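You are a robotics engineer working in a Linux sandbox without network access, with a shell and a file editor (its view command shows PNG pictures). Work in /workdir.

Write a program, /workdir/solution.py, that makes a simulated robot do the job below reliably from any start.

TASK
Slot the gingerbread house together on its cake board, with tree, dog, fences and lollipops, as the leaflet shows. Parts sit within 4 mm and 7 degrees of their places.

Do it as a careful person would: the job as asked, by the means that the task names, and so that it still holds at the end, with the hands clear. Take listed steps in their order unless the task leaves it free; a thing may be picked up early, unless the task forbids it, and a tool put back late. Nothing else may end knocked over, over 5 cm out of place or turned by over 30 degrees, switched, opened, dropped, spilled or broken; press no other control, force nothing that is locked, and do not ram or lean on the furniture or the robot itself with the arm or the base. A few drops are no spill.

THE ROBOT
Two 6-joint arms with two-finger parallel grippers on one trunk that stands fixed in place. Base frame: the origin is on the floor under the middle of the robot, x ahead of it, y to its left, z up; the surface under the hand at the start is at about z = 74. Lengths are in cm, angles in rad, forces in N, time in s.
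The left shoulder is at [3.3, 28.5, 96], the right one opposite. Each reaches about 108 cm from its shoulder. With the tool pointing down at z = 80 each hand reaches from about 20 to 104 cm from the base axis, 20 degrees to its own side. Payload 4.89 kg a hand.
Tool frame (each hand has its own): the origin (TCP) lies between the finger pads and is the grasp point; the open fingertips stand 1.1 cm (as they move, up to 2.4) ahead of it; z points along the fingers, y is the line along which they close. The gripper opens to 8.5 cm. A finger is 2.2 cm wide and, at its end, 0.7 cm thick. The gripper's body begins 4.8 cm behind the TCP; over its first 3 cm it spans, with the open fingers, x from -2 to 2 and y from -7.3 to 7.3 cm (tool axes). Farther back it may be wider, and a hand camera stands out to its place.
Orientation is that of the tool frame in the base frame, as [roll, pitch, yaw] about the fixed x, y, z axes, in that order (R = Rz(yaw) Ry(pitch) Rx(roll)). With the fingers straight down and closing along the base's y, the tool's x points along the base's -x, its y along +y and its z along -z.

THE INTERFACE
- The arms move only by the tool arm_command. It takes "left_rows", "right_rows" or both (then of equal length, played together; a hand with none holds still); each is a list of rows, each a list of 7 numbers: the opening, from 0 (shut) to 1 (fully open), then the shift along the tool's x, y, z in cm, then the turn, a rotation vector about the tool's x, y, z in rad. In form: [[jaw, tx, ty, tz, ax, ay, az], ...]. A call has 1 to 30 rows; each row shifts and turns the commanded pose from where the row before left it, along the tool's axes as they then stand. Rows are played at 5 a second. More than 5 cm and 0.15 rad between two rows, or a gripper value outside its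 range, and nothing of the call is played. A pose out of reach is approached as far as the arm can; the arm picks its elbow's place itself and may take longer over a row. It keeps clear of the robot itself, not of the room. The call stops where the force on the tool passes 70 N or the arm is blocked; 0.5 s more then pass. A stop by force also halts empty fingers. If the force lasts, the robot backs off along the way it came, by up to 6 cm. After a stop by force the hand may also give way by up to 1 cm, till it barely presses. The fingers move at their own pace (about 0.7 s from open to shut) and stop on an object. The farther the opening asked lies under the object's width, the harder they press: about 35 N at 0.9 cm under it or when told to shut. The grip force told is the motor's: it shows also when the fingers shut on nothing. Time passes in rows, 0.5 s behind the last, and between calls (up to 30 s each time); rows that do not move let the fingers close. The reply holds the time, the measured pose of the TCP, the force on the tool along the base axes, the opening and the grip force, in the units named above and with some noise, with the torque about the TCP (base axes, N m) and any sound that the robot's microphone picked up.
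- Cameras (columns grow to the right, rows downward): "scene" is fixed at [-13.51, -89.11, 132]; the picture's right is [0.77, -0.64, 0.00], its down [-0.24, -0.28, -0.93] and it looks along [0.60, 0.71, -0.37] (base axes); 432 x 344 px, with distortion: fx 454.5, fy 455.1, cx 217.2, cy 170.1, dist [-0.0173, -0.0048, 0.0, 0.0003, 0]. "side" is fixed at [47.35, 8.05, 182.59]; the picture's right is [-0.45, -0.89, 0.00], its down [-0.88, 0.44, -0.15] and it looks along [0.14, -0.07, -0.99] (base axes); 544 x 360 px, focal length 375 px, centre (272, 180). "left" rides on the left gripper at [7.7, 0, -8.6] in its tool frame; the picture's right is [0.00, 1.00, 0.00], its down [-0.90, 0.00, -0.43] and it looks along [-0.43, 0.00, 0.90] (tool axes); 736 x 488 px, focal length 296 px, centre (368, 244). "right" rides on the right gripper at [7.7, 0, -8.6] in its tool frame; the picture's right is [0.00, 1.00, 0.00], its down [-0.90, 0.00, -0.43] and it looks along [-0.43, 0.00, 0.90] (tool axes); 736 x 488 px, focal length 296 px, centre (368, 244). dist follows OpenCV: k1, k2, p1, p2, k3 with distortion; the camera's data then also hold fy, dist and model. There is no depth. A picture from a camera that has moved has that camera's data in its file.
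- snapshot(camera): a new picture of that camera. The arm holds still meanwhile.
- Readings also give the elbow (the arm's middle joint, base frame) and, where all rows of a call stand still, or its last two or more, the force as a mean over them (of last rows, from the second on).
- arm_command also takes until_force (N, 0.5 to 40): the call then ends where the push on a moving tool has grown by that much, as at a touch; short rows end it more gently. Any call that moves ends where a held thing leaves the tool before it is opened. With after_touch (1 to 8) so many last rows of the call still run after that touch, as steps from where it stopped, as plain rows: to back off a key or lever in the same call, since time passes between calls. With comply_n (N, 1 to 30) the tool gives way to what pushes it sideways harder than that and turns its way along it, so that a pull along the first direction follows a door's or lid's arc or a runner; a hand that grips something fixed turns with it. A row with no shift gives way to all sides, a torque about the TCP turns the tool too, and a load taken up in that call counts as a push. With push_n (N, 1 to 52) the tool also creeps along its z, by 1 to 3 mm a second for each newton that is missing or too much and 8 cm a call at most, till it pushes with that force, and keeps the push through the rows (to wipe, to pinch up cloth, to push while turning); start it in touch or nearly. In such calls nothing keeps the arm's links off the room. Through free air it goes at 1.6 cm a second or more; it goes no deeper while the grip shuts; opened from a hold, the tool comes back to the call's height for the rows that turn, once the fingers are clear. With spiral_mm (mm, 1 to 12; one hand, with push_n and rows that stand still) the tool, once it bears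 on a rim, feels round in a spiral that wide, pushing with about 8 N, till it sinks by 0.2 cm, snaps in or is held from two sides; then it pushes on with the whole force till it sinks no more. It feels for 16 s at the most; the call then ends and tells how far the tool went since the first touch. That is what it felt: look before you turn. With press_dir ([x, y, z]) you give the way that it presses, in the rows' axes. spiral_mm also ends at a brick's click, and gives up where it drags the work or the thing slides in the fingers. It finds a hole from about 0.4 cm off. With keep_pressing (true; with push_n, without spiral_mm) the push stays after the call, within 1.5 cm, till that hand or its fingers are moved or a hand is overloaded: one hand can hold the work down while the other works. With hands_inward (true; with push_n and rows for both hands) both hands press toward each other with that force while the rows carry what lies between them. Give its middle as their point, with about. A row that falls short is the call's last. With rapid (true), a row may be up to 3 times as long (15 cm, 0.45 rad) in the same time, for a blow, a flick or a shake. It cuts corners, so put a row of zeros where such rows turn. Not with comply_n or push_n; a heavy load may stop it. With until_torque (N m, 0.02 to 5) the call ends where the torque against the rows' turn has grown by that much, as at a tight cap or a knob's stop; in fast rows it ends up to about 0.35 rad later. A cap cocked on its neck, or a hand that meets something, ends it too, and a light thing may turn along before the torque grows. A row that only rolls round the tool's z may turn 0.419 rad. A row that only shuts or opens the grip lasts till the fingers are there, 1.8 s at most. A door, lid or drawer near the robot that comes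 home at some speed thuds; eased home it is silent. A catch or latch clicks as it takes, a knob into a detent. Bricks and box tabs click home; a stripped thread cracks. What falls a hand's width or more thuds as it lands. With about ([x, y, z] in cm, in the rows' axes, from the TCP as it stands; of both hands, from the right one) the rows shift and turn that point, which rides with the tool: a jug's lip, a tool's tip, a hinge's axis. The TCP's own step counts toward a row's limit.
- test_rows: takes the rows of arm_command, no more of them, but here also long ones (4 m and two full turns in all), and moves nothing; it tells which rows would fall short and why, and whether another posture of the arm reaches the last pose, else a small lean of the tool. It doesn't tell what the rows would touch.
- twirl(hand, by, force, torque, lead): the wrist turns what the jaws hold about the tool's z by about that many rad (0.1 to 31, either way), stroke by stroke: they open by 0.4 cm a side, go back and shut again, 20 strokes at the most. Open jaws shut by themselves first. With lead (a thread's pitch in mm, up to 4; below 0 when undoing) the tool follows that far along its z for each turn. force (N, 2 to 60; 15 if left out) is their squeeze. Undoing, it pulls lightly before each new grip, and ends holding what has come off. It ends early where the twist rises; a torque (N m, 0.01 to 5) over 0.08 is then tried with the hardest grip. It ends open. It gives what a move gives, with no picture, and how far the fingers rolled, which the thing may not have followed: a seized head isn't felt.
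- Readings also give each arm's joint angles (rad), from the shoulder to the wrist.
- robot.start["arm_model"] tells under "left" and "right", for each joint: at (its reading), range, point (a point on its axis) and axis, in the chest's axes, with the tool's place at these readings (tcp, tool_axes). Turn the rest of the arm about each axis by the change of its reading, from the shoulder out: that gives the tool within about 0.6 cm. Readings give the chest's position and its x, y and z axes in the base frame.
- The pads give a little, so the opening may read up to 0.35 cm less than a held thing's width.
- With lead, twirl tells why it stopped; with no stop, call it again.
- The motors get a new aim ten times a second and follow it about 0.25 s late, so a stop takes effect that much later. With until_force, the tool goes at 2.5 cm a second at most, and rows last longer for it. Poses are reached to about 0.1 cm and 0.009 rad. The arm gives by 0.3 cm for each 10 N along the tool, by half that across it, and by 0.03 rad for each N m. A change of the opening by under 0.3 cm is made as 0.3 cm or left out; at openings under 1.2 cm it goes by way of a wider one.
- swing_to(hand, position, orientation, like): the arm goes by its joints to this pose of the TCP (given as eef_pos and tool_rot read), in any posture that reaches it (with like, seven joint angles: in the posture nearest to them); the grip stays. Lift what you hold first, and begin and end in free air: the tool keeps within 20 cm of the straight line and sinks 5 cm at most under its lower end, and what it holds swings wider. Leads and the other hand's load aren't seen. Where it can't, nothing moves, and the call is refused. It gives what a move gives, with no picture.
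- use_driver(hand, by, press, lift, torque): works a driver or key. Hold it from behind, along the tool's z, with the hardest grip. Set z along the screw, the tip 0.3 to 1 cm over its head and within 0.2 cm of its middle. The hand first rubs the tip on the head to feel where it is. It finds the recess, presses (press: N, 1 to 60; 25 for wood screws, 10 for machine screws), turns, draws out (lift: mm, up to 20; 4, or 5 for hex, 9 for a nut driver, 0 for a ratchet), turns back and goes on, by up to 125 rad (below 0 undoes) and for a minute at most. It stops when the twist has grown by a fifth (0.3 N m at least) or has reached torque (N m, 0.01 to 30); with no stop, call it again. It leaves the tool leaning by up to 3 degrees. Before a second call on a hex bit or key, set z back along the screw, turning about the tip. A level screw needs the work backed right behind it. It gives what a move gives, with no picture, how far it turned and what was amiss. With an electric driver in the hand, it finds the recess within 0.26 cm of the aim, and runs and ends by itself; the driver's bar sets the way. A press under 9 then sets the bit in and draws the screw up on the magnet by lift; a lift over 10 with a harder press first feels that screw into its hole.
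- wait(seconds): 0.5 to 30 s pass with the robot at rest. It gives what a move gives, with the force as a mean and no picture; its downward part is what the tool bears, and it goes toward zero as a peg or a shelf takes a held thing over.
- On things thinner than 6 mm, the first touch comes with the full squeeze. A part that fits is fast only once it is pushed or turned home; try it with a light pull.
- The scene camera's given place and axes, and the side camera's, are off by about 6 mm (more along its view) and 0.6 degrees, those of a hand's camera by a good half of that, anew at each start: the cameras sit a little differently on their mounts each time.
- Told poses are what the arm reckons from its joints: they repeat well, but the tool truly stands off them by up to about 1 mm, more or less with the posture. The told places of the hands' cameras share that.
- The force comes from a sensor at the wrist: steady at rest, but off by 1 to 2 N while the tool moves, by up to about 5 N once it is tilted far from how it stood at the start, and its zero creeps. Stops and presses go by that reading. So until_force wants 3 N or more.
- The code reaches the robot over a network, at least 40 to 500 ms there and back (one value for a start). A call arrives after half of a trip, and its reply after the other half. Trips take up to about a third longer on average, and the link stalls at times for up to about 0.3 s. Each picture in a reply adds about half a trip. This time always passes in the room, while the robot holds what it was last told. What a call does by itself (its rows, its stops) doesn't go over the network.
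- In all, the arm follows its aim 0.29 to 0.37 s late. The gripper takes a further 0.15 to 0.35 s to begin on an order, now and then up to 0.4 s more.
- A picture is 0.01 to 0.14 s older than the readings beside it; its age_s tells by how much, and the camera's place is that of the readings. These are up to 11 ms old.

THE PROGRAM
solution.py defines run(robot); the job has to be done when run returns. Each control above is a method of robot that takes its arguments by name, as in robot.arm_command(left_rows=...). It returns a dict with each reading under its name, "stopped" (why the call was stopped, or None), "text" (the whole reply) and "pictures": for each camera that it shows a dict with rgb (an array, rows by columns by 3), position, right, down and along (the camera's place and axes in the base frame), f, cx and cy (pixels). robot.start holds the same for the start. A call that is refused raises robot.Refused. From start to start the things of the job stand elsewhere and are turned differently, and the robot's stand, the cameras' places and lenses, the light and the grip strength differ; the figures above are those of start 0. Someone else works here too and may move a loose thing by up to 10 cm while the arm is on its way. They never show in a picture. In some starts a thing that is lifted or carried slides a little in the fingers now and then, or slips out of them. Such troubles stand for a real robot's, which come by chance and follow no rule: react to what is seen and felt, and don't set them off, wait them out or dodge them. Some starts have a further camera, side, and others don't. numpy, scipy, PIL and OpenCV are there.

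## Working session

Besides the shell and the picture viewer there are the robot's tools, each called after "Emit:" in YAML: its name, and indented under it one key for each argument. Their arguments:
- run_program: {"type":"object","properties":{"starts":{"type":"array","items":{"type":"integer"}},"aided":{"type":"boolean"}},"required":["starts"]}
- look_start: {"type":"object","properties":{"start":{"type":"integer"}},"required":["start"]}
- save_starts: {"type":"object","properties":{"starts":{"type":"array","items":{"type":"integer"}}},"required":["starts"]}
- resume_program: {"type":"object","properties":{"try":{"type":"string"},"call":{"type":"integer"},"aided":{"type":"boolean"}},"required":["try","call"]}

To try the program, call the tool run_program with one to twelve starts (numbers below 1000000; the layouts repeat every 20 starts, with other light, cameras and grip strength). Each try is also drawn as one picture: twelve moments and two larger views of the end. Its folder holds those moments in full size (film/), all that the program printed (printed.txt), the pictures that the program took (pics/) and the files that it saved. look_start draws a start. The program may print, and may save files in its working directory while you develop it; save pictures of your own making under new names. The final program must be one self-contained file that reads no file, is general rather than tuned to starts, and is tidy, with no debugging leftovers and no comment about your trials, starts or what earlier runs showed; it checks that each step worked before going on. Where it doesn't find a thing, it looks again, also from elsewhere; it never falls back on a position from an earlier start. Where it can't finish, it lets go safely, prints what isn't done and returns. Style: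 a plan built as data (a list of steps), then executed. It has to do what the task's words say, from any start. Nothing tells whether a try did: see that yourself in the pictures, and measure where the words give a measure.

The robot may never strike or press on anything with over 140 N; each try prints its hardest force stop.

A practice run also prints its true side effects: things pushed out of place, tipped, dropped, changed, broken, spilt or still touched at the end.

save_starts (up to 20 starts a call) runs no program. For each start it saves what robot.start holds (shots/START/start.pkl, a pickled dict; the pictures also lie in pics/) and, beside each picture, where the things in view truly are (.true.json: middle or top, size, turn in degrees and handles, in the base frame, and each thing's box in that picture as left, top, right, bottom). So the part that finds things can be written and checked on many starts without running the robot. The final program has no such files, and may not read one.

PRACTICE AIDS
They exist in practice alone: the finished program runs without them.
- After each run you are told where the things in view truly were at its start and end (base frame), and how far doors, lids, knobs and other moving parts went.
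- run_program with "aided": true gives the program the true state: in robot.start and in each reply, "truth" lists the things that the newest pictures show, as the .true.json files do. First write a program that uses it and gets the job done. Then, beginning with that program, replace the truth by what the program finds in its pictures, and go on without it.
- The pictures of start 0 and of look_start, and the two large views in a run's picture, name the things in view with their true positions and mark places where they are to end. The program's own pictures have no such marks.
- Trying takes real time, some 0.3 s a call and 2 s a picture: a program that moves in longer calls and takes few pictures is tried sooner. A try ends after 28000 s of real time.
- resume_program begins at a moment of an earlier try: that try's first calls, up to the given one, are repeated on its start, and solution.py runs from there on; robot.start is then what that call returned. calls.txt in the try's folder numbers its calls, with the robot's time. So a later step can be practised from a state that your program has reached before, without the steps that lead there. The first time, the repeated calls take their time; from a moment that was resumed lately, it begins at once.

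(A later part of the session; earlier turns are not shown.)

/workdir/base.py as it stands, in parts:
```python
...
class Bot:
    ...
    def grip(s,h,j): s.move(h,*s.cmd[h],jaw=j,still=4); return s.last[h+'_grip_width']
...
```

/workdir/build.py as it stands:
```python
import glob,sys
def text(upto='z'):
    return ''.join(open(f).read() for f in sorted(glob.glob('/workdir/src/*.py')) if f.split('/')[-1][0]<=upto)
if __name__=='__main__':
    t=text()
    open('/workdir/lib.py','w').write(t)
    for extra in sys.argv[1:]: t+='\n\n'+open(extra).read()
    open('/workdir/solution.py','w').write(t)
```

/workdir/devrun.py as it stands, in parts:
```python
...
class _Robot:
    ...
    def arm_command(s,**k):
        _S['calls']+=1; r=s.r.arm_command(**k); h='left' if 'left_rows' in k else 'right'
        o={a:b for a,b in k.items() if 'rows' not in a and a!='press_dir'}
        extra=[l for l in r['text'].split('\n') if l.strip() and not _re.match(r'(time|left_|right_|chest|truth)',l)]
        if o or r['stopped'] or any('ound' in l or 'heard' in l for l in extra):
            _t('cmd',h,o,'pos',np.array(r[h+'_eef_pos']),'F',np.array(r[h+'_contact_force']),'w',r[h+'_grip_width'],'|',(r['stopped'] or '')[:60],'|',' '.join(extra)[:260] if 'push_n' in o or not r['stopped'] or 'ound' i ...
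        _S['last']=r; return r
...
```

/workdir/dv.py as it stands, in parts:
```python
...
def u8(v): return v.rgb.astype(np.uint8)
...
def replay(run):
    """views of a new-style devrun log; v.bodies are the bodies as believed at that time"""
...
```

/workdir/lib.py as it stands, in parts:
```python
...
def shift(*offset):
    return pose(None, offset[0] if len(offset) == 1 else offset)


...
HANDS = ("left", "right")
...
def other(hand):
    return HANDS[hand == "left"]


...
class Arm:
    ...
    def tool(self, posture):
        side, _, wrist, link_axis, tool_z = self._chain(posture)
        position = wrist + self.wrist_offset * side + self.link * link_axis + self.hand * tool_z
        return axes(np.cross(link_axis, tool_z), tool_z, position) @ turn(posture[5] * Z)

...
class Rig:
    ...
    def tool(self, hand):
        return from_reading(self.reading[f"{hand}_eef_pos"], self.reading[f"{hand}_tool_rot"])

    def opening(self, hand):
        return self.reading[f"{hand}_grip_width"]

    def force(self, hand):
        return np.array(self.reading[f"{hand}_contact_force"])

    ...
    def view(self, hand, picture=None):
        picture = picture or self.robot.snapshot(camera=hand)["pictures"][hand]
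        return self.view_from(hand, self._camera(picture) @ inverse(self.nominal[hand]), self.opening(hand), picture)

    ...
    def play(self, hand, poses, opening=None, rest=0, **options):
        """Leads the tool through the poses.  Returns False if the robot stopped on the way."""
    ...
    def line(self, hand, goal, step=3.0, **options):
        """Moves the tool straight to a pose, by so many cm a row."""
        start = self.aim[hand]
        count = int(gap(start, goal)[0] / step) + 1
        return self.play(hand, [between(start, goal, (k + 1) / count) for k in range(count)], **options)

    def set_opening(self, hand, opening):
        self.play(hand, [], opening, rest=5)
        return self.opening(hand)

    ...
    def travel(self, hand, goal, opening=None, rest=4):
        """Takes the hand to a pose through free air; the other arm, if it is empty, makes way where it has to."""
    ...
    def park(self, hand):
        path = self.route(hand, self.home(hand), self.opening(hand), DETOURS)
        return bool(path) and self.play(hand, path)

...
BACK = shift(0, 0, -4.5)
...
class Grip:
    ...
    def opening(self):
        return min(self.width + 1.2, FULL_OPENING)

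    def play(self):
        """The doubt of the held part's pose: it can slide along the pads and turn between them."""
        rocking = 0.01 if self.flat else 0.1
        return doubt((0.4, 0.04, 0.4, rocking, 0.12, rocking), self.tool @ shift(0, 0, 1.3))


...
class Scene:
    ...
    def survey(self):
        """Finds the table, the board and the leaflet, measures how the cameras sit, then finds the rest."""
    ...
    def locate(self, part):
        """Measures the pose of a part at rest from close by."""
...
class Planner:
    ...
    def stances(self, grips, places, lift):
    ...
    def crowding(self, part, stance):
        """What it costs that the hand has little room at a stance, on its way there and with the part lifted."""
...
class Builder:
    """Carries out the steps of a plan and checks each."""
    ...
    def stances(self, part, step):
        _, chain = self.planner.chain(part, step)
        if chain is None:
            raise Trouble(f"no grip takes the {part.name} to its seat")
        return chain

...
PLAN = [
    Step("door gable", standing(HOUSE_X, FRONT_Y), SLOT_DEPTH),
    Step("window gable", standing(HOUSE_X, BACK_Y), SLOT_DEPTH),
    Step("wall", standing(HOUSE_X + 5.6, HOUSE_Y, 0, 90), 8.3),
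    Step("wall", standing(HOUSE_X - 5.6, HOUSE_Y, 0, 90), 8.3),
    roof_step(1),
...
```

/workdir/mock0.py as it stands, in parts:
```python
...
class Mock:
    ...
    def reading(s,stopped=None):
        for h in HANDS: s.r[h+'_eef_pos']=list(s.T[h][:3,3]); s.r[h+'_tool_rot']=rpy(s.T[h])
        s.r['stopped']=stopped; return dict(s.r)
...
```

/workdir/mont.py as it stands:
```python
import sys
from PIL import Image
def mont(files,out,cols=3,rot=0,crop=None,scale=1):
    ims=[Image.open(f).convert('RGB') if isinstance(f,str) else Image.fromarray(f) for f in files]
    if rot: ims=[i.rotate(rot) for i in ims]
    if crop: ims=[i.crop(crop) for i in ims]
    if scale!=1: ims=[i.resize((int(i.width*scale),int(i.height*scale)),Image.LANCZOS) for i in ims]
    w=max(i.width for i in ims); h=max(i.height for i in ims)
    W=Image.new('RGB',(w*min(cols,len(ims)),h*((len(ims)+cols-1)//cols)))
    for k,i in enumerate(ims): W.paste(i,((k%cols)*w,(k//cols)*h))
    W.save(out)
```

View /workdir/pics/a.png

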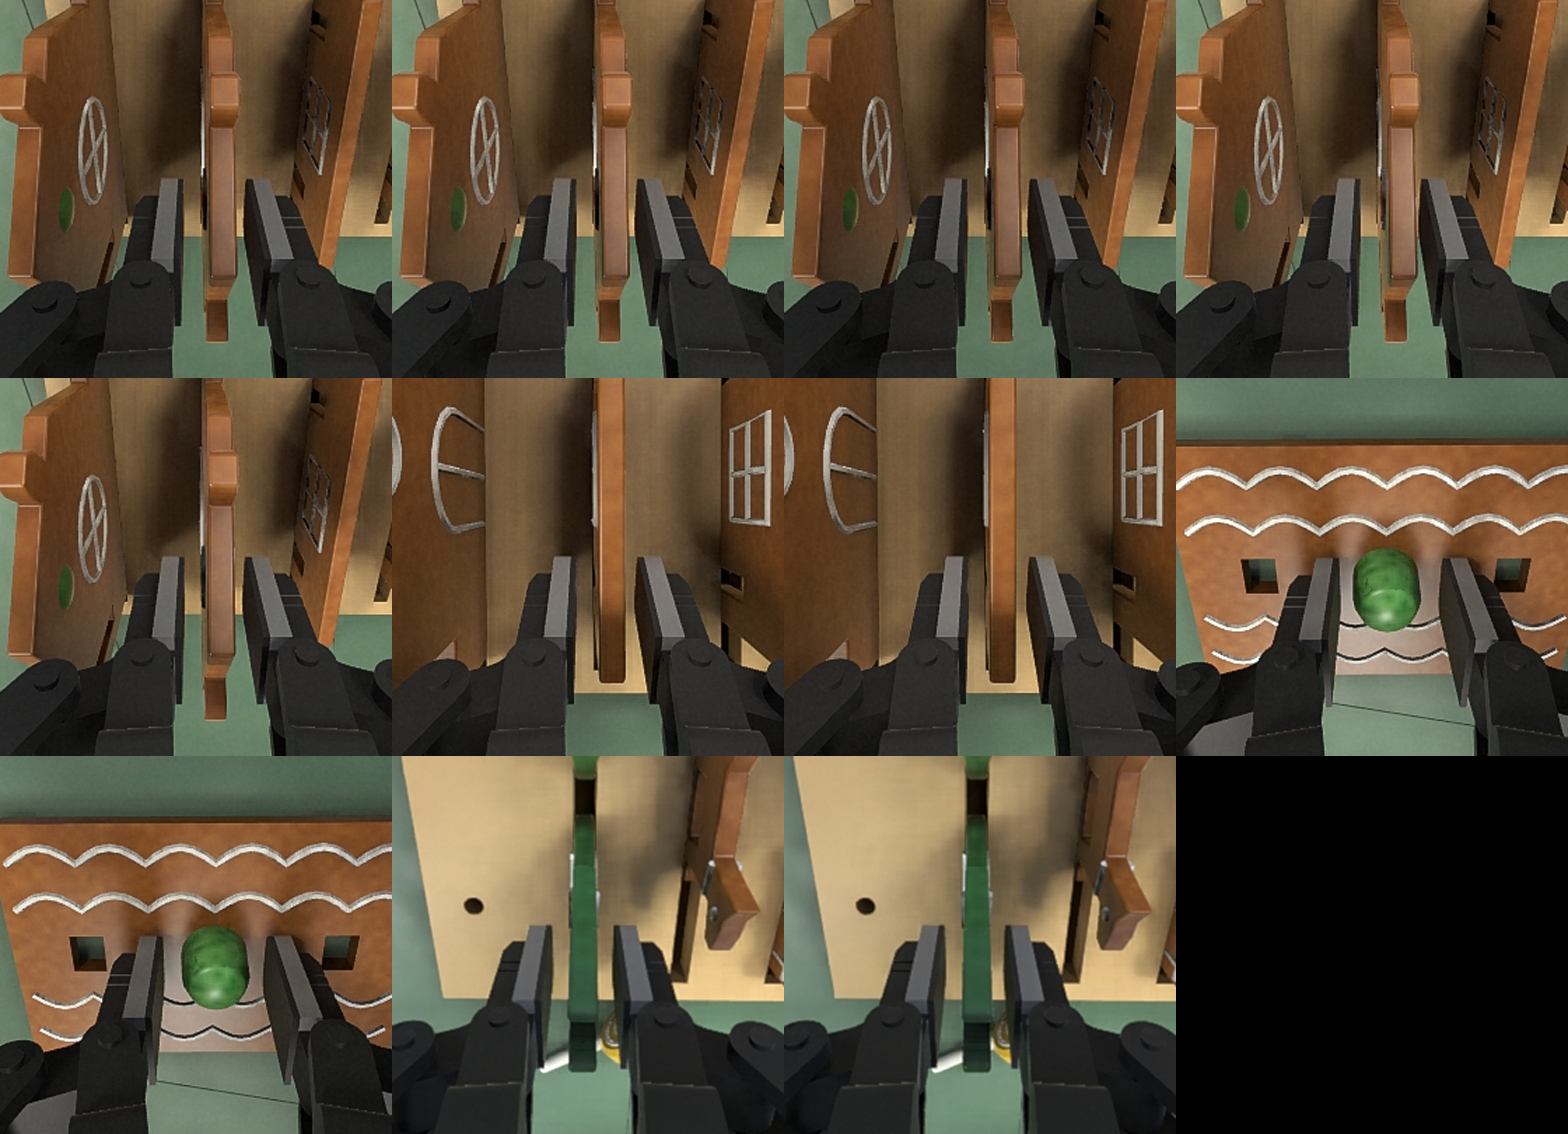

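View /workdir/start0/pics/000_side.png

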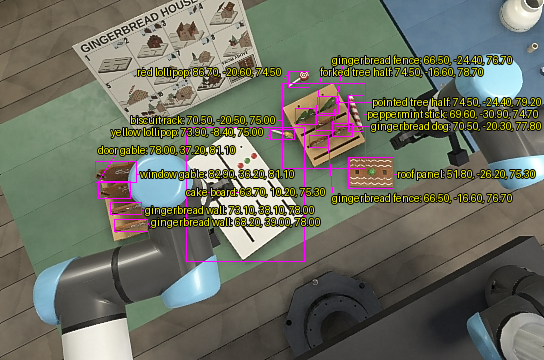

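```bash
cd /workdir && cat > exp4.py <<'E'
def run(robot):
    try: main(_Robot(robot))
    finally: _pk.dump(_LOG,open('log.pkl','wb'))
def main(robot):
    b=Builder(robot,PLAN); r=b.rig; sc=b.scene; sc.survey()
    def part(n,k=0): return [p for p in sc.parts if p.name==n][k]
    def go(p,width):
        S=[s for s in b.planner.stances(p.kind.grips,[p.pose],3*Z) if abs(s.grip.width-width)<.01 and b.planner.crowding(p,s)<9][0]; h=S.hand
        r.park(other(h)); r.travel(h,shift(0,0,9)@S.tool@BACK,S.grip.opening); r.line(h,S.tool@BACK,1); r.line(h,S.tool,.5,rest=2,until_force=5); r.view(h); return S,h
    def out(S,h):
        r.set_opening(h,S.grip.opening); r.line(h,r.aim[h]@BACK,1); r.line(h,shift(0,0,9)@r.aim[h],2)
    def test(p,width,orders):
        try: S,h=go(p,width)
        except (IndexError,Trouble) as e: print(p.name,'skip',e); return
        o_=[]
        for o in orders:
            r.set_opening(h,o); r.play(h,[],rest=5); o_.append(f"{o}:{r.opening(h)},{r.reading[h+'_grasp_force']}")
            r.set_opening(h,S.grip.opening); r.view(h)
        print(p.name,h,len(_LOG)-len(orders)-1,*o_); out(S,h)
    def push(p,width,o):
        S,h=go(p,width); r.set_opening(h,o); r.play(h,[],rest=5); f0=r.force(h); g=r.reading[h+'_grasp_force']; o_=[]
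        r.line(h,shift(0,0,2)@S.tool,.5,rest=5); r.view(h); w=(r.force(h)-f0).round(2)
        r.line(h,S.tool,.3,rest=5)
        for d in (.1,.2,.3,.4,.5,.6):
            r.line(h,shift(0,0,-d)@S.tool,.1,rest=5); o_.append(f"{S.tool[2,3]-r.tool(h)[2,3]:.2f}:{(r.force(h)-f0)[2]:.1f}")
        r.view(h); print('push',p.name,h,len(_LOG)-3,'grip',g,'weight',w,*o_,r.reading[h+'_grasp_force']); r.line(h,S.tool,.3); out(S,h)
    test(part('door gable'),.7,(.5,.45,.4,.35,.3,.25,.2,.1))
    push(part('window gable'),.7,.5)
    roofs=[p for p in sc.parts if p.name=='roof panel']
    test(roofs[0],2.0,(1.9,1.8,1.7,1.6,1.5,1.4,1.3))
    test(part('peppermint stick'),1.4,(1.4,1.3,1.2,1.1,1.0,.8,.4))
    test(part('red lollipop'),3.0,(3.0,2.9,2.8,2.7,2.6,2.4,2.0))
    test(part('yellow lollipop'),.6,(.6,.5,.4,.3,.2,0))
    for h in HANDS: r.park(h)
E
python3 build.py devrun.py exp4.py
```

```text
(no output)
```

Emit:
run_program:
  starts: [2,4]
  aided: true

```text
start 2: the program ran to its end; ended at 436 s after 211 calls; force stops 0; side effects: gingerhouse lolly broken; gingerhouse lolly broken; picture: runs/015_start2/film.png
truly, at the start (base frame, cm): cake board middle [68.8, 13.6, 75.3], turned 177.0 degrees; window gable middle [82.6, 40.6, 81.1], turned -82.0 degrees; door gable middle [77.7, 39.8, 81.1], turned -82.0 degrees; gingerbread wall middle [67.8, 38.4, 78.0], turned -82.0 degrees; gingerbread wall middle [72.7, 39.1, 78.0], turned -82.0 degrees; roof panel middle [53.2, 43.5, 75.3], turned -36.0 degrees; roof panel middle [50.4, -25.4, 75.3], turned 36.0 degrees; peppermint stick middle [69.3, -6.3, 74.7], turned 21.0 degrees; forked tree half middle [74.5, -16.6, 78.7], turned -90.0 degrees; pointed tree half middle [74.5, -24.4, 79.2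], turned -90.0 degrees; gingerbread dog middle [70.5, -20.3, 77.8], turned -90.0 degrees; gingerbread fence middle [66.5, -16.6, 76.7], turned -90.0 degrees; gingerbread fence middle [66.5, -24.4, 76.7], turned -90.0 degrees; red lollipop middle [63.4, -37.0, 74.5], turned 28.0 degrees; yellow lollipop middle [79.2, -33.8, 74.5], turned 73.0 degrees; biscuit rack middle [75.2, 39.5, 75.0], turned -82.0 degrees
truly, at the end (base frame, cm): cake board middle [68.8, 13.6, 75.3], turned 177.0 degrees; window gable middle [82.6, 40.6, 81.1], turned -82.0 degrees; door gable middle [76.6, 39.7, 81.0], turned -82.0 degrees; gingerbread wall middle [67.8, 38.4, 78.0], turned -82.0 degrees; gingerbread wall middle [72.7, 39.1, 78.0], turned -82.0 degrees; roof panel middle [53.2, 43.5, 75.3], turned -36.0 degrees; roof panel middle [50.4, -25.4, 75.3], turned 36.0 degrees; peppermint stick middle [69.3, -6.3, 74.7], turned 21.0 degrees; forked tree half middle [74.5, -16.6, 78.7], turned -90.0 degrees; pointed tree half middle [74.5, -24.4, 79.2], turned -90.0 degrees; gingerbread dog middle [70.5, -20.3, 77.8], turned -90.0 degrees; gingerbread fence middle [66.5, -16.6, 76.7], turned -90.0 degrees; gingerbread fence middle [66.5, -24.4, 76.7], turned -90.0 degrees; red lollipop middle [63.4, -37.0, 74.5], turned 27.0 degrees; yellow lollipop middle [79.1, -33.9, 74.5], turned 72.0 degrees; biscuit rack middle [75.2, 39.5, 75.0], turned -82.0 degrees
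door gable left 20 0.5:0.67,8.8 0.45:0.67,6.2 0.4:0.67,12.4 0.35:0.67,14.0 0.3:0.67,14.0 0.25:0.53,35.4 0.2:0.48,37.3 0.1:0.48,37.6
push window gable left 29 grip 33.1 weight [ 0.4 -0.3 -1.5] 0.01:1.8 0.01:4.1 0.01:6.0 0.01:7.8 0.01:9.5 0.01:11.3 32.1
roof panel left 32 1.9:1.99,2.6 1.8:1.99,6.2 1.7:1.95,9.1 1.6:1.95,10.8 1.5:1.95,14.5 1.4:1.91,16.8 1.3:1.89,24.5
peppermint stick skip list index out of range
red lollipop right 40 3.0:3.0,0.3 2.9:2.96,1.6 2.8:2.79,0.1 2.7:2.75,1.5 2.6:2.69,1.0 2.4:2.6,6.8 2.0:2.52,18.9
yellow lollipop right 48 0.6:0.61,0.1 0.5:0.57,6.8 0.4:0.57,6.8 0.3:0.57,14.2 0.2:0.36,35.9 0:0.36,35.9

start 4: the program ran to its end; ended at 570 s after 247 calls; force stops 0; side effects: gingerhouse lolly broken; picture: runs/015_start4/film.png
truly, at the start (base frame, cm): cake board middle [63.4, 1.9, 75.3], turned 170.0 degrees; window gable middle [82.8, 29.8, 81.1], turned -114.0 degrees; door gable middle [78.2, 31.9, 81.1], turned -114.0 degrees; gingerbread wall middle [69.1, 35.9, 78.0], turned -114.0 degrees; gingerbread wall middle [73.7, 33.9, 78.0], turned -114.0 degrees; roof panel middle [53.2, 27.7, 75.3], turned -24.0 degrees; roof panel middle [54.0, -20.9, 75.3], turned 174.0 degrees; peppermint stick middle [57.5, -36.2, 74.7], turned 175.0 degrees; forked tree half middle [82.0, -23.1, 78.7], turned -82.0 degrees; pointed tree half middle [83.0, -30.8, 79.2], turned -82.0 degrees; gingerbread dog middle [78.5, -27.3, 77.8], turned -82.0 degrees; gingerbread fence middle [74.0, -24.2, 76.7], turned -82.0 degrees; gingerbread fence middle [75.1, -31.9, 76.7], turned -82.0 degrees; red lollipop middle [64.6, -19.3, 74.5], turned 138.0 degrees; yellow lollipop middle [86.2, -8.2, 74.5], turned 40.0 degrees; biscuit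 rack middle [76.0, 32.9, 75.0], turned -114.0 degrees
truly, at the end (base frame, cm): cake board middle [63.4, 1.9, 75.3], turned 170.0 degrees; window gable middle [82.9, 29.9, 81.1], turned -114.0 degrees; door gable middle [79.3, 31.4, 81.0], turned -114.0 degrees; gingerbread wall middle [69.1, 35.9, 78.0], turned -114.0 degrees; gingerbread wall middle [73.7, 33.9, 78.0], turned -114.0 degrees; roof panel middle [53.2, 27.7, 75.3], turned -24.0 degrees; roof panel middle [54.0, -20.9, 75.3], turned 174.0 degrees; peppermint stick middle [57.5, -36.2, 74.7], turned 175.0 degrees; forked tree half middle [82.0, -23.1, 78.7], turned -82.0 degrees; pointed tree half middle [83.0, -30.8, 79.2], turned -82.0 degrees; gingerbread dog middle [78.5, -27.3, 77.8], turned -82.0 degrees; gingerbread fence middle [74.0, -24.2, 76.7], turned -82.0 degrees; gingerbread fence middle [75.1, -31.9, 76.7], turned -82.0 degrees; red lollipop middle [70.0, -15.6, 74.5], turned 128.0 degrees; yellow lollipop middle [86.4, -8.2, 74.5], turned 40.0 degrees; biscuit rack middle [76.0, 32.9, 75.0], turned -114.0 degrees
door gable left 20 0.5:0.68,6.5 0.45:0.52,36.0 0.4:0.56,8.0 0.35:0.56,7.3 0.3:0.52,15.3 0.25:0.52,16.5 0.2:0.48,40.8 0.1:0.48,40.8
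push window gable left 29 grip 33.9 weight [-0.2  0.2 -1.5] -0.14:2.9 -0.14:4.6 -0.14:6.5 -0.14:8.1 -0.14:10.2 -0.14:22.7 34.4
roof panel right 32 1.9:2.0,3.9 1.8:2.0,7.0 1.7:2.0,7.7 1.6:1.96,11.7 1.5:1.96,15.9 1.4:1.93,22.4 1.3:1.93,24.2
peppermint stick right 40 1.4:1.4,0.0 1.3:1.32,0.0 1.2:1.2,0.0 1.1:1.12,0.0 1.0:1.0,0.1 0.8:0.84,0.1 0.4:0.44,38.9
red lollipop left 48 3.0:3.0,0.6 2.9:2.92,0.7 2.8:2.84,0.6 2.7:2.76,0.6 2.6:2.64,0.9 2.4:2.44,0.6 2.0:2.04,0.5
yellow lollipop right 56 0.6:0.6,0.4 0.5:0.56,7.0 0.4:0.56,7.3 0.3:0.56,15.7 0.2:0.2,0.0 0:0.0,33.0
```

```bash
cd /workdir && sed -n 60,100p runs/015_start4/calls.txt | cut -c1-220; python3 - <<'E'
from dv import *
V,M=replay('015_start4')
ims=[u8(V[k])[150:420,230:510] for k in (29,30,31,40,46,47,48,49,55,56,60,61)]
mont([cv2.resize(i,None,fx=1.2,fy=1.2,interpolation=cv2.INTER_CUBIC) for i in ims],'pics/a.png',4)
for k in (29,30,31): print(V[k].openings)
E
grep -A1 "find_part.*\(stick\|lolli\)" runs/015_start4/trace.txt | head -0; grep "\-> True\|-> False" runs/015_start4/trace.txt | tail -5
```

```text
60 190.5 s arm_command
61 190.8 s snapshot
62 193.4 s arm_command
63 195.3 s arm_command
64 197.7 s arm_command
65 198.0 s snapshot
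66 200.8 s arm_command
67 202.8 s arm_command
68 205.1 s arm_command
69 205.4 s snapshot
70 207.9 s arm_command
71 209.9 s arm_command
72 212.3 s arm_command
73 212.7 s snapshot
74 215.2 s arm_command
75 217.2 s arm_command
76 219.6 s arm_command
77 219.9 s snapshot
78 222.6 s arm_command
79 224.6 s arm_command
80 226.9 s arm_command
81 227.3 s snapshot
82 229.4 s arm_command
83 231.3 s arm_command
84 233.3 s arm_command
85 235.2 s arm_command
86 237.3 s arm_command
87 240.3 s arm_command
88 243.7 s arm_command
89 244.0 s snapshot
90 246.8 s arm_command
91 248.7 s arm_command
92 251.7 s arm_command
93 252.0 s snapshot
94 255.5 s arm_command
95 257.7 s arm_command
96 260.1 s arm_command
97 262.2 s arm_command
98 264.6 s arm_command
99 266.9 s arm_command
100 270.5 s arm_command
{'right': 8.53, 'left': 1.88}
{'right': 8.53, 'left': 0.48}
{'right': 8.53, 'left': 0.48}
[44]   -> True vs truth [-0.01 -0.02 -0.02] tilt 0
[44]   -> True vs truth [-0.03 -0.04 -0.02] tilt 0
[44]   -> False vs truth [ 5.73 15.51  0.01] tilt 0
[44]   -> True vs truth [-0.01 -0.04  0.03] tilt 90
[44]   -> True vs truth [ 0.13 -0.09  0.02] tilt 90
```

View /workdir/pics/a.png

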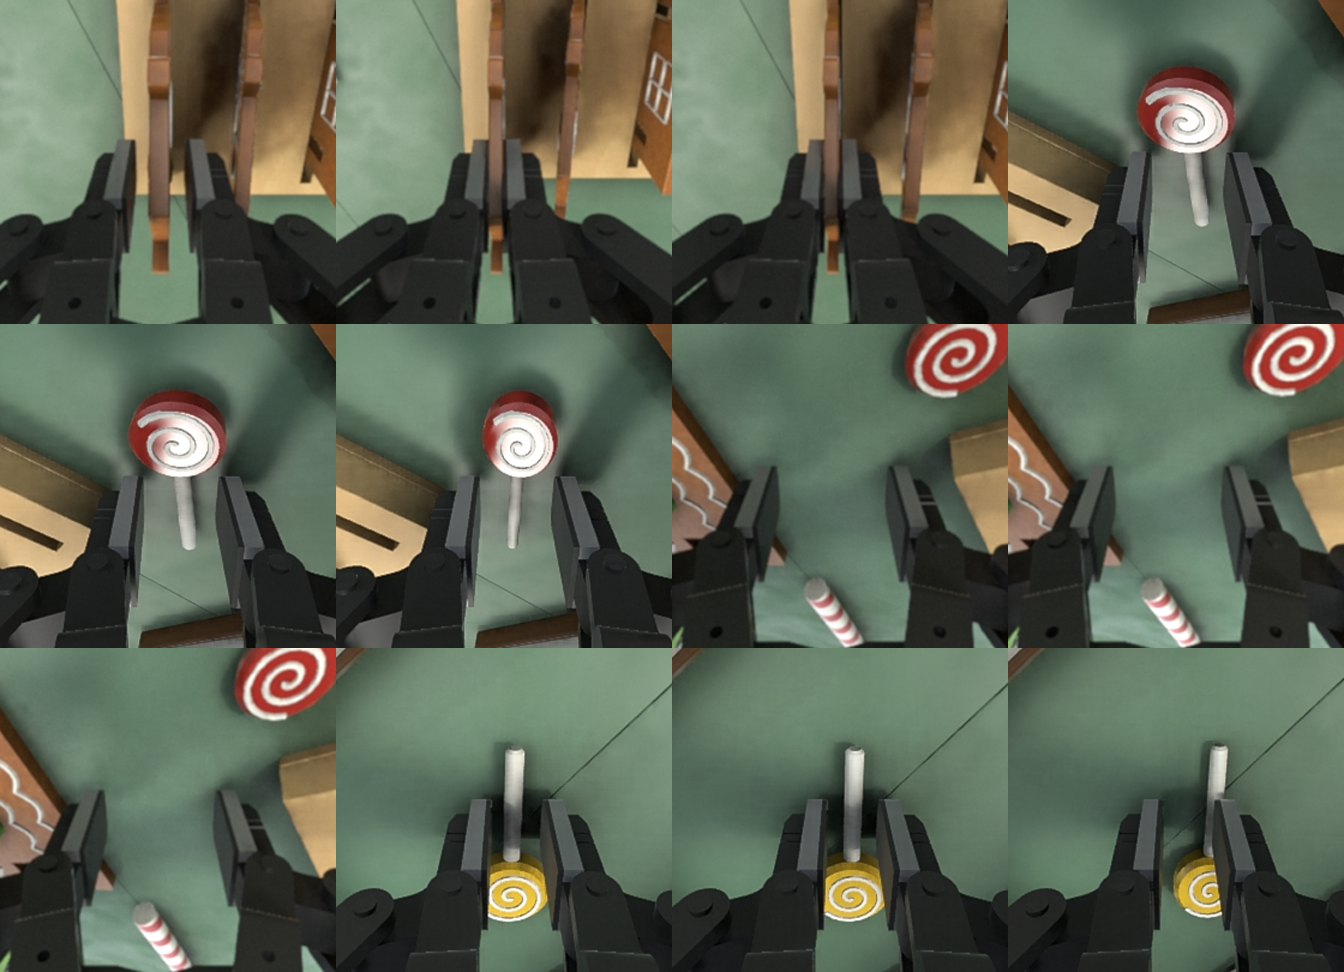

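```bash
cd /workdir && cat > exp4.py <<'E'
def run(robot):
    try: main(_Robot(robot))
    finally: _pk.dump(_LOG,open('log.pkl','wb'))
def main(robot):
    b=Builder(robot,PLAN); r=b.rig; sc=b.scene; sc.survey()
    def go(p,width):
        S=[s for s in b.planner.stances(p.kind.grips,[p.pose],3*Z) if abs(s.grip.width-width)<.01 and b.planner.crowding(p,s)<9][0]; h=S.hand
        r.park(other(h)); r.travel(h,shift(0,0,9)@S.tool@BACK,S.grip.opening); r.line(h,S.tool@BACK,1); r.line(h,S.tool,.5,rest=2,until_force=5); return S,h
    def out(S,h):
        r.set_opening(h,S.grip.opening); r.line(h,r.aim[h]@BACK,1); r.line(h,shift(0,0,9)@r.aim[h],2)
    def rows(h,js):
        r.reading=robot.arm_command(**{h+'_rows':[[j/8.5,0,0,0,0,0,0] for j in js]}); return r.reading
    for k,p in enumerate(sc.parts[:9]):
        try: S,h=go(p,.7)
        except (IndexError,Trouble) as e: print(p.name,'skip',e); continue
        mode='ABC'[k%3]; o_=[]; full=False
        for o in (.62,.58,.54,.5,.45,.4,.35):
            o_.append(f'| {o}:')
            for _ in range(4):
                pre={'A':[1.9]*2,'B':[1.9,1.9,1.25,1.25],'C':[1.9,1.9,1.0,1.0,1.0]}[mode]
                q=rows(h,pre+[o]*5); f=q[h+'_grasp_force']; o_.append(f'{f:.0f}'+(f"({q[h+'_grip_width']})" if f>20 else ''))
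                if f>20: full=True; break
            if full: break
        print(p.name[:9],h[0],mode,*o_); out(S,h)
    for h in HANDS: r.park(h)
E
python3 build.py devrun.py exp4.py
```

```text
(no output)
```

Emit:
run_program:
  starts: [4,5]
  aided: true

```text
start 4: the program ran to its end; ended at 654 s after 201 calls; force stops 0; side effects: none; picture: runs/016_start4/film.png
truly, at the start (base frame, cm): cake board middle [63.4, 1.9, 75.3], turned 170.0 degrees; window gable middle [82.8, 29.8, 81.1], turned -114.0 degrees; door gable middle [78.2, 31.9, 81.1], turned -114.0 degrees; gingerbread wall middle [69.1, 35.9, 78.0], turned -114.0 degrees; gingerbread wall middle [73.7, 33.9, 78.0], turned -114.0 degrees; roof panel middle [53.2, 27.7, 75.3], turned -24.0 degrees; roof panel middle [54.0, -20.9, 75.3], turned 174.0 degrees; peppermint stick middle [57.5, -36.2, 74.7], turned 175.0 degrees; forked tree half middle [82.0, -23.1, 78.7], turned -82.0 degrees; pointed tree half middle [83.0, -30.8, 79.2], turned -82.0 degrees; gingerbread dog middle [78.5, -27.3, 77.8], turned -82.0 degrees; gingerbread fence middle [74.0, -24.2, 76.7], turned -82.0 degrees; gingerbread fence middle [75.1, -31.9, 76.7], turned -82.0 degrees; red lollipop middle [64.6, -19.3, 74.5], turned 138.0 degrees; yellow lollipop middle [86.2, -8.2, 74.5], turned 40.0 degrees; biscuit rack middle [76.0, 32.9, 75.0], turned -114.0 degrees
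truly, at the end (base frame, cm): cake board middle [63.4, 1.9, 75.3], turned 170.0 degrees; window gable middle [82.8, 29.8, 81.1], turned -114.0 degrees; door gable middle [78.2, 31.9, 81.1], turned -114.0 degrees; gingerbread wall middle [69.0, 35.8, 78.0], turned -113.0 degrees; gingerbread wall middle [73.7, 33.8, 78.0], turned -114.0 degrees; roof panel middle [53.2, 27.7, 75.3], turned -24.0 degrees; roof panel middle [54.0, -20.9, 75.3], turned 174.0 degrees; peppermint stick middle [57.5, -36.2, 74.7], turned 175.0 degrees; forked tree half middle [81.9, -23.1, 78.7], turned -82.0 degrees; pointed tree half middle [82.1, -31.0, 79.1], turned -82.0 degrees; gingerbread dog middle [78.5, -27.3, 77.8], turned -81.0 degrees; gingerbread fence middle [74.0, -24.2, 76.8], turned -83.0 degrees; gingerbread fence middle [75.0, -31.9, 76.8], turned -82.0 degrees; red lollipop middle [64.6, -19.3, 74.5], turned 138.0 degrees; yellow lollipop middle [86.2, -8.2, 74.5], turned 40.0 degrees; biscuit rack middle [76.0, 32.9, 75.0], turned -114.0 degrees
door gabl l A | 0.62: 0 1 4 6 | 0.58: 6 6 6 6 | 0.54: 5 6 5 6 | 0.5: 6 6 6 5 | 0.45: 36(0.52)
window ga l B | 0.62: 3 5 6 6 | 0.58: 6 6 6 6 | 0.54: 6 6 6 5 | 0.5: 6 6 6 6 | 0.45: 35(0.48)
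wall r C | 0.62: 3 4 0 2 | 0.58: 7 6 6 34(0.56)
wall l A | 0.62: 3 5 0 3 | 0.58: 4 6 33(0.52)
forked tr r B | 0.62: 4 5 5 6 | 0.58: 6 6 6 6 | 0.54: 6 6 6 6 | 0.5: 6 6 6 6 | 0.45: 35(0.52)
pointed t r C | 0.62: 3 0 4 6 | 0.58: 7 33(0.48)
dog r A | 0.62: 3 5 5 0 | 0.58: 33(0.48)
fence r B | 0.62: 3 4 1 3 | 0.58: 4 6 6 34(0.56)
fence r C | 0.62: 3 5 3 0 | 0.58: 6 3 34(0.56)

start 5: the program ran to its end; ended at 590 s after 192 calls; force stops 0; side effects: none; picture: runs/016_start5/film.png
truly, at the start (base frame, cm): cake board middle [63.6, 2.4, 75.3], turned 176.0 degrees; window gable middle [77.7, 27.3, 81.1], turned -91.0 degrees; door gable middle [72.7, 27.4, 81.1], turned -91.0 degrees; gingerbread wall middle [62.7, 27.5, 78.0], turned -91.0 degrees; gingerbread wall middle [67.7, 27.4, 78.0], turned -91.0 degrees; roof panel middle [47.8, 26.7, 75.3], turned -58.0 degrees; roof panel middle [44.6, -32.8, 75.3], turned -156.0 degrees; peppermint stick middle [79.6, -21.8, 74.7], turned -5.0 degrees; forked tree half middle [69.5, -21.6, 78.7], turned -90.0 degrees; pointed tree half middle [69.5, -29.4, 79.2], turned -90.0 degrees; gingerbread dog middle [65.5, -25.3, 77.8], turned -90.0 degrees; gingerbread fence middle [61.5, -21.6, 76.7], turned -90.0 degrees; gingerbread fence middle [61.5, -29.4, 76.7], turned -90.0 degrees; red lollipop middle [44.6, -16.0, 74.5], turned 9.0 degrees; yellow lollipop middle [54.2, -29.5, 74.5], turned -14.0 degrees; biscuit rack middle [70.2, 27.4, 75.0], turned -91.0 degrees
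truly, at the end (base frame, cm): cake board middle [63.6, 2.4, 75.3], turned 176.0 degrees; window gable middle [77.7, 27.3, 81.1], turned -91.0 degrees; door gable middle [71.5, 27.7, 81.0], turned -91.0 degrees; gingerbread wall middle [62.7, 27.5, 78.0], turned -91.0 degrees; gingerbread wall middle [67.7, 27.4, 78.0], turned -91.0 degrees; roof panel middle [47.8, 26.7, 75.3], turned -58.0 degrees; roof panel middle [44.6, -32.8, 75.3], turned -156.0 degrees; peppermint stick middle [79.6, -21.8, 74.7], turned -5.0 degrees; forked tree half middle [69.4, -21.6, 78.7], turned -90.0 degrees; pointed tree half middle [69.4, -29.4, 79.2], turned -90.0 degrees; gingerbread dog middle [65.5, -25.3, 77.8], turned -90.0 degrees; gingerbread fence middle [61.5, -21.6, 76.8], turned -90.0 degrees; gingerbread fence middle [61.4, -29.4, 76.8], turned -89.0 degrees; red lollipop middle [44.6, -16.0, 74.5], turned 9.0 degrees; yellow lollipop middle [54.2, -29.5, 74.5], turned -14.0 degrees; biscuit rack middle [65.4, -25.5, 75.0], turned -90.0 degrees
door gabl l A | 0.62: 2 5 5 6 | 0.58: 6 6 6 6 | 0.54: 7 6 6 6 | 0.5: 6 6 7 6 | 0.45: 36(0.48)
window ga l B | 0.62: 3 4 6 0 | 0.58: 35(0.53)
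wall r C | 0.62: 2 7 2 4 | 0.58: 7 6 35(0.53)
wall l A | 0.62: 3 5 0 3 | 0.58: 5 6 34(0.53)
forked tr r B | 0.62: 3 5 6 6 | 0.58: 6 6 6 5 | 0.54: 6 6 6 6 | 0.5: 6 6 6 6 | 0.45: 36(0.48)
pointed t r C | 0.62: 4 1 4 5 | 0.58: 4 8 6 36(0.53)
dog r A | 0.62: 4 4 5 0 | 0.58: 35(0.53)
fence l B | 0.62: 3 5 0 3 | 0.58: 4 6 7 33(0.53)
fence r C | 0.62: 0 3 5 4 | 0.58: 3 5 33(0.48)
```

```bash
cd /workdir && awk 'NR>48 && NR<135{printf "%s:%.1f ", $1, $2-p} {p=$2}' runs/016_start4/calls.txt; python3 - <<'E'
from dv import *
V,M=replay('015_start2')
ims=[u8(V[k])[170:400,240:500] for k in (32,39,40,41,43,45,46,47,48,51,52,53)]
mont([cv2.resize(i,None,fx=1.3,fy=1.3,interpolation=cv2.INTER_CUBIC) for i in ims],'pics/a.png',4)
E
```

```text
49:3.0 50:3.2 51:3.1 52:3.2 53:3.2 54:3.1 55:3.2 56:3.2 57:2.9 58:3.2 59:3.2 60:3.2 61:3.1 62:3.2 63:3.2 64:3.4 65:3.3 66:2.4 67:2.0 68:1.9 69:1.8 70:2.2 71:2.9 72:3.2 73:3.4 74:3.9 75:3.4 76:4.0 77:3.5 78:4.2 79:4.0 80:4.0 81:3.7 82:4.0 83:3.9 84:4.0 85:3.7 86:3.8 87:3.6 88:4.0 89:3.8 90:2.4 91:1.9 92:2.0 93:4.5 94:6.8 95:2.7 96:3.4 97:4.2 98:3.6 99:4.0 100:3.7 101:4.6 102:3.9 103:4.4 104:3.9 105:2.3 106:2.0 107:1.9 108:7.3 109:4.5 110:2.9 111:3.4 112:3.0 113:3.1 114:3.2 115:3.4 116:3.1 117:3.2 118:3.1 119:2.4 120:2.0 121:1.9 122:4.6 123:5.6 124:2.8 125:3.4 126:3.6 127:3.3 128:4.0 129:3.1 130:3.4 131:4.0 132:4.0 133:3.6 134:4.0 
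```

View /workdir/pics/a.png

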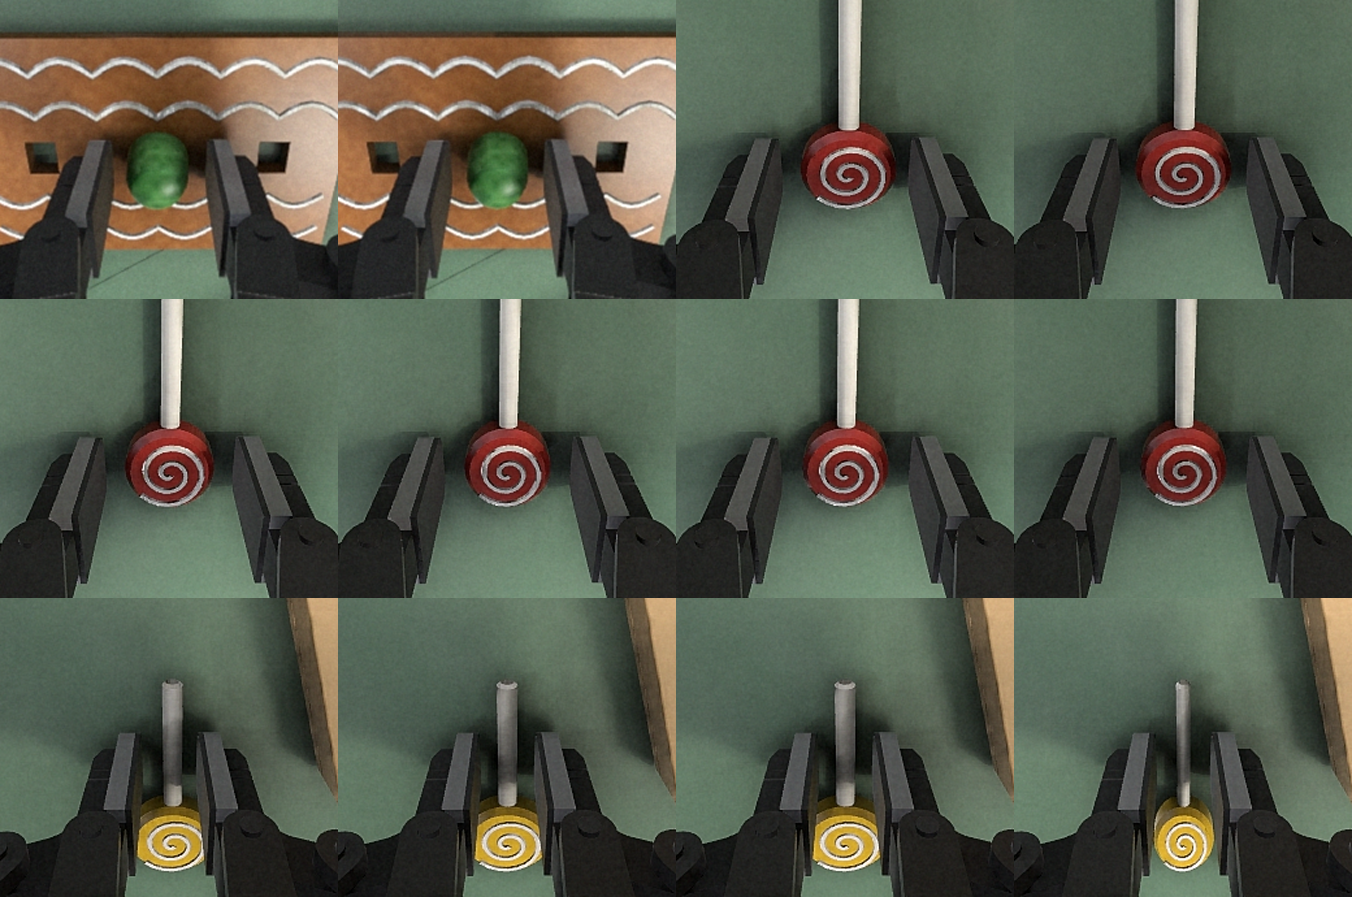

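```bash
cd /workdir && cat > exp4.py <<'E'
def run(robot):
    try: main(_Robot(robot))
    finally: _pk.dump(_LOG,open('log.pkl','wb'))
def main(robot):
    b=Builder(robot,PLAN); r=b.rig; sc=b.scene; sc.survey()
    def go(p,width):
        S=[s for s in b.planner.stances(p.kind.grips,[p.pose],3*Z) if abs(s.grip.width-width)<.01 and b.planner.crowding(p,s)<9][0]; h=S.hand
        r.park(other(h)); r.travel(h,shift(0,0,9)@S.tool@BACK,S.grip.opening); r.line(h,S.tool@BACK,1); r.line(h,S.tool,.5,rest=2,until_force=5); return S,h
    def out(S,h):
        r.set_opening(h,S.grip.opening); r.line(h,r.aim[h]@BACK,1); r.line(h,shift(0,0,9)@r.aim[h],2)
    def grip(S,h,o):
        r.set_opening(h,S.grip.opening); r.set_opening(h,o); return r.reading[h+'_grasp_force']
    def push(S,h,o_):
        g=r.reading[h+'_grasp_force']; f0=r.force(h); r.line(h,shift(0,0,2)@S.tool,.5,rest=5); r.view(h); o_.append(f'|| g{g} W{(r.force(h)-f0)[2]:.1f}')
        r.line(h,S.tool,.3,rest=5)
        for d in (.15,.3,.45,.6):
            r.line(h,shift(0,0,-d)@S.tool,.1,rest=5); o_.append(f"{S.tool[2,3]-r.tool(h)[2,3]:.2f}:{(r.force(h)-f0)[2]:.1f}")
        o_.append(f"g{r.reading[h+'_grasp_force']}"); r.set_opening(h,S.grip.opening); r.line(h,S.tool,.3)
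    for k,p in enumerate(sc.parts):
        try:
            if k>=9: sc.locate(p)
            width=.7 if k<9 else [2,2,1.4,3,3][k-9]; S,h=go(p,width)
        except (IndexError,Trouble) as e: print(p.name,'skip',e); continue
        o_=[]
        for o,n in ((.62,8),(.6,8)) if k<9 else ((width-.05,3),(width-.1,3),(width-.15,3)):
            o_.append(f'|{o:.2f}:')
            for _ in range(n):
                f=grip(S,h,o); o_.append(f'{f:.0f}'+(f"({r.opening(h)})" if f>20 or k>=9 else ''))
                if f>20: break
            if o==.62 and k in(0,2,4) and f>1.5: push(S,h,o_)
            if f>20: break
        print(p.name[:6],h[0],*o_); out(S,h)
    for h in HANDS: r.park(h)
E
python3 build.py devrun.py exp4.py; grep "\-> True\|-> False" runs/016_start4/trace.txt | tail -3;  grep -B12 -A1 "False vs" runs/015_start4/trace.txt | cut -c1-150
```

```text
[44]   -> False vs truth [ 8.19 18.84 -0.01] tilt 0
[44]   -> True vs truth [ 0.   -0.03  0.09] tilt 90
[44]   -> True vs truth [ 0.17 -0.13  0.02] tilt 90
[44]   fit 20 roof panel 1116/1281=0.87 [ 0.18 1.31 -0.49][ 2.2 1.9 -2.4]
[44]   fit 20 roof panel 1110/1281=0.87 [-0.02 0.01 -0.02][0. 0.1 0. ]
[44]   -> True vs truth [-0.03 -0.04 -0.02] tilt 0
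[44]  find_part peppermint stick
[44]   fit 20 peppermint stick 185/1034=0.18 [-0.21 -0.61 0.3 ][-0.1 5.8 1.5]
[44]   fit 20 peppermint stick 261/1041=0.25 [0.05 0.11 0.01][-0.8 0.  2.1]
[44]   fit 20 peppermint stick 263/1040=0.25 [ 0.16 -0.46 -0.25][-0.7 2.2 4.9]
[44]   fit 20 peppermint stick 250/1038=0.24 [-0.14 0.01 -0.02][-0. -0.  0.1]
[44]   fit 20 peppermint stick 318/1052=0.30 [ 0.15 0.03 -0.29][ 0.3 -3.1 -5.1]
[44]   fit 20 peppermint stick 297/1046=0.28 [-0.01 0.05 -0.01][ 0.7 0. -0.2]
[44]   fit 20 peppermint stick 264/1033=0.26 [-0.14 -0.56 0.05][ 4.6 -2.4 -5.1]
[44]   fit 20 peppermint stick 236/1032=0.23 [0.07 0.05 0.11][ 0.2 0. -0.2]
[44]   -> False vs truth [ 5.73 15.51  0.01] tilt 0
[44]  find_part red lollipop
```

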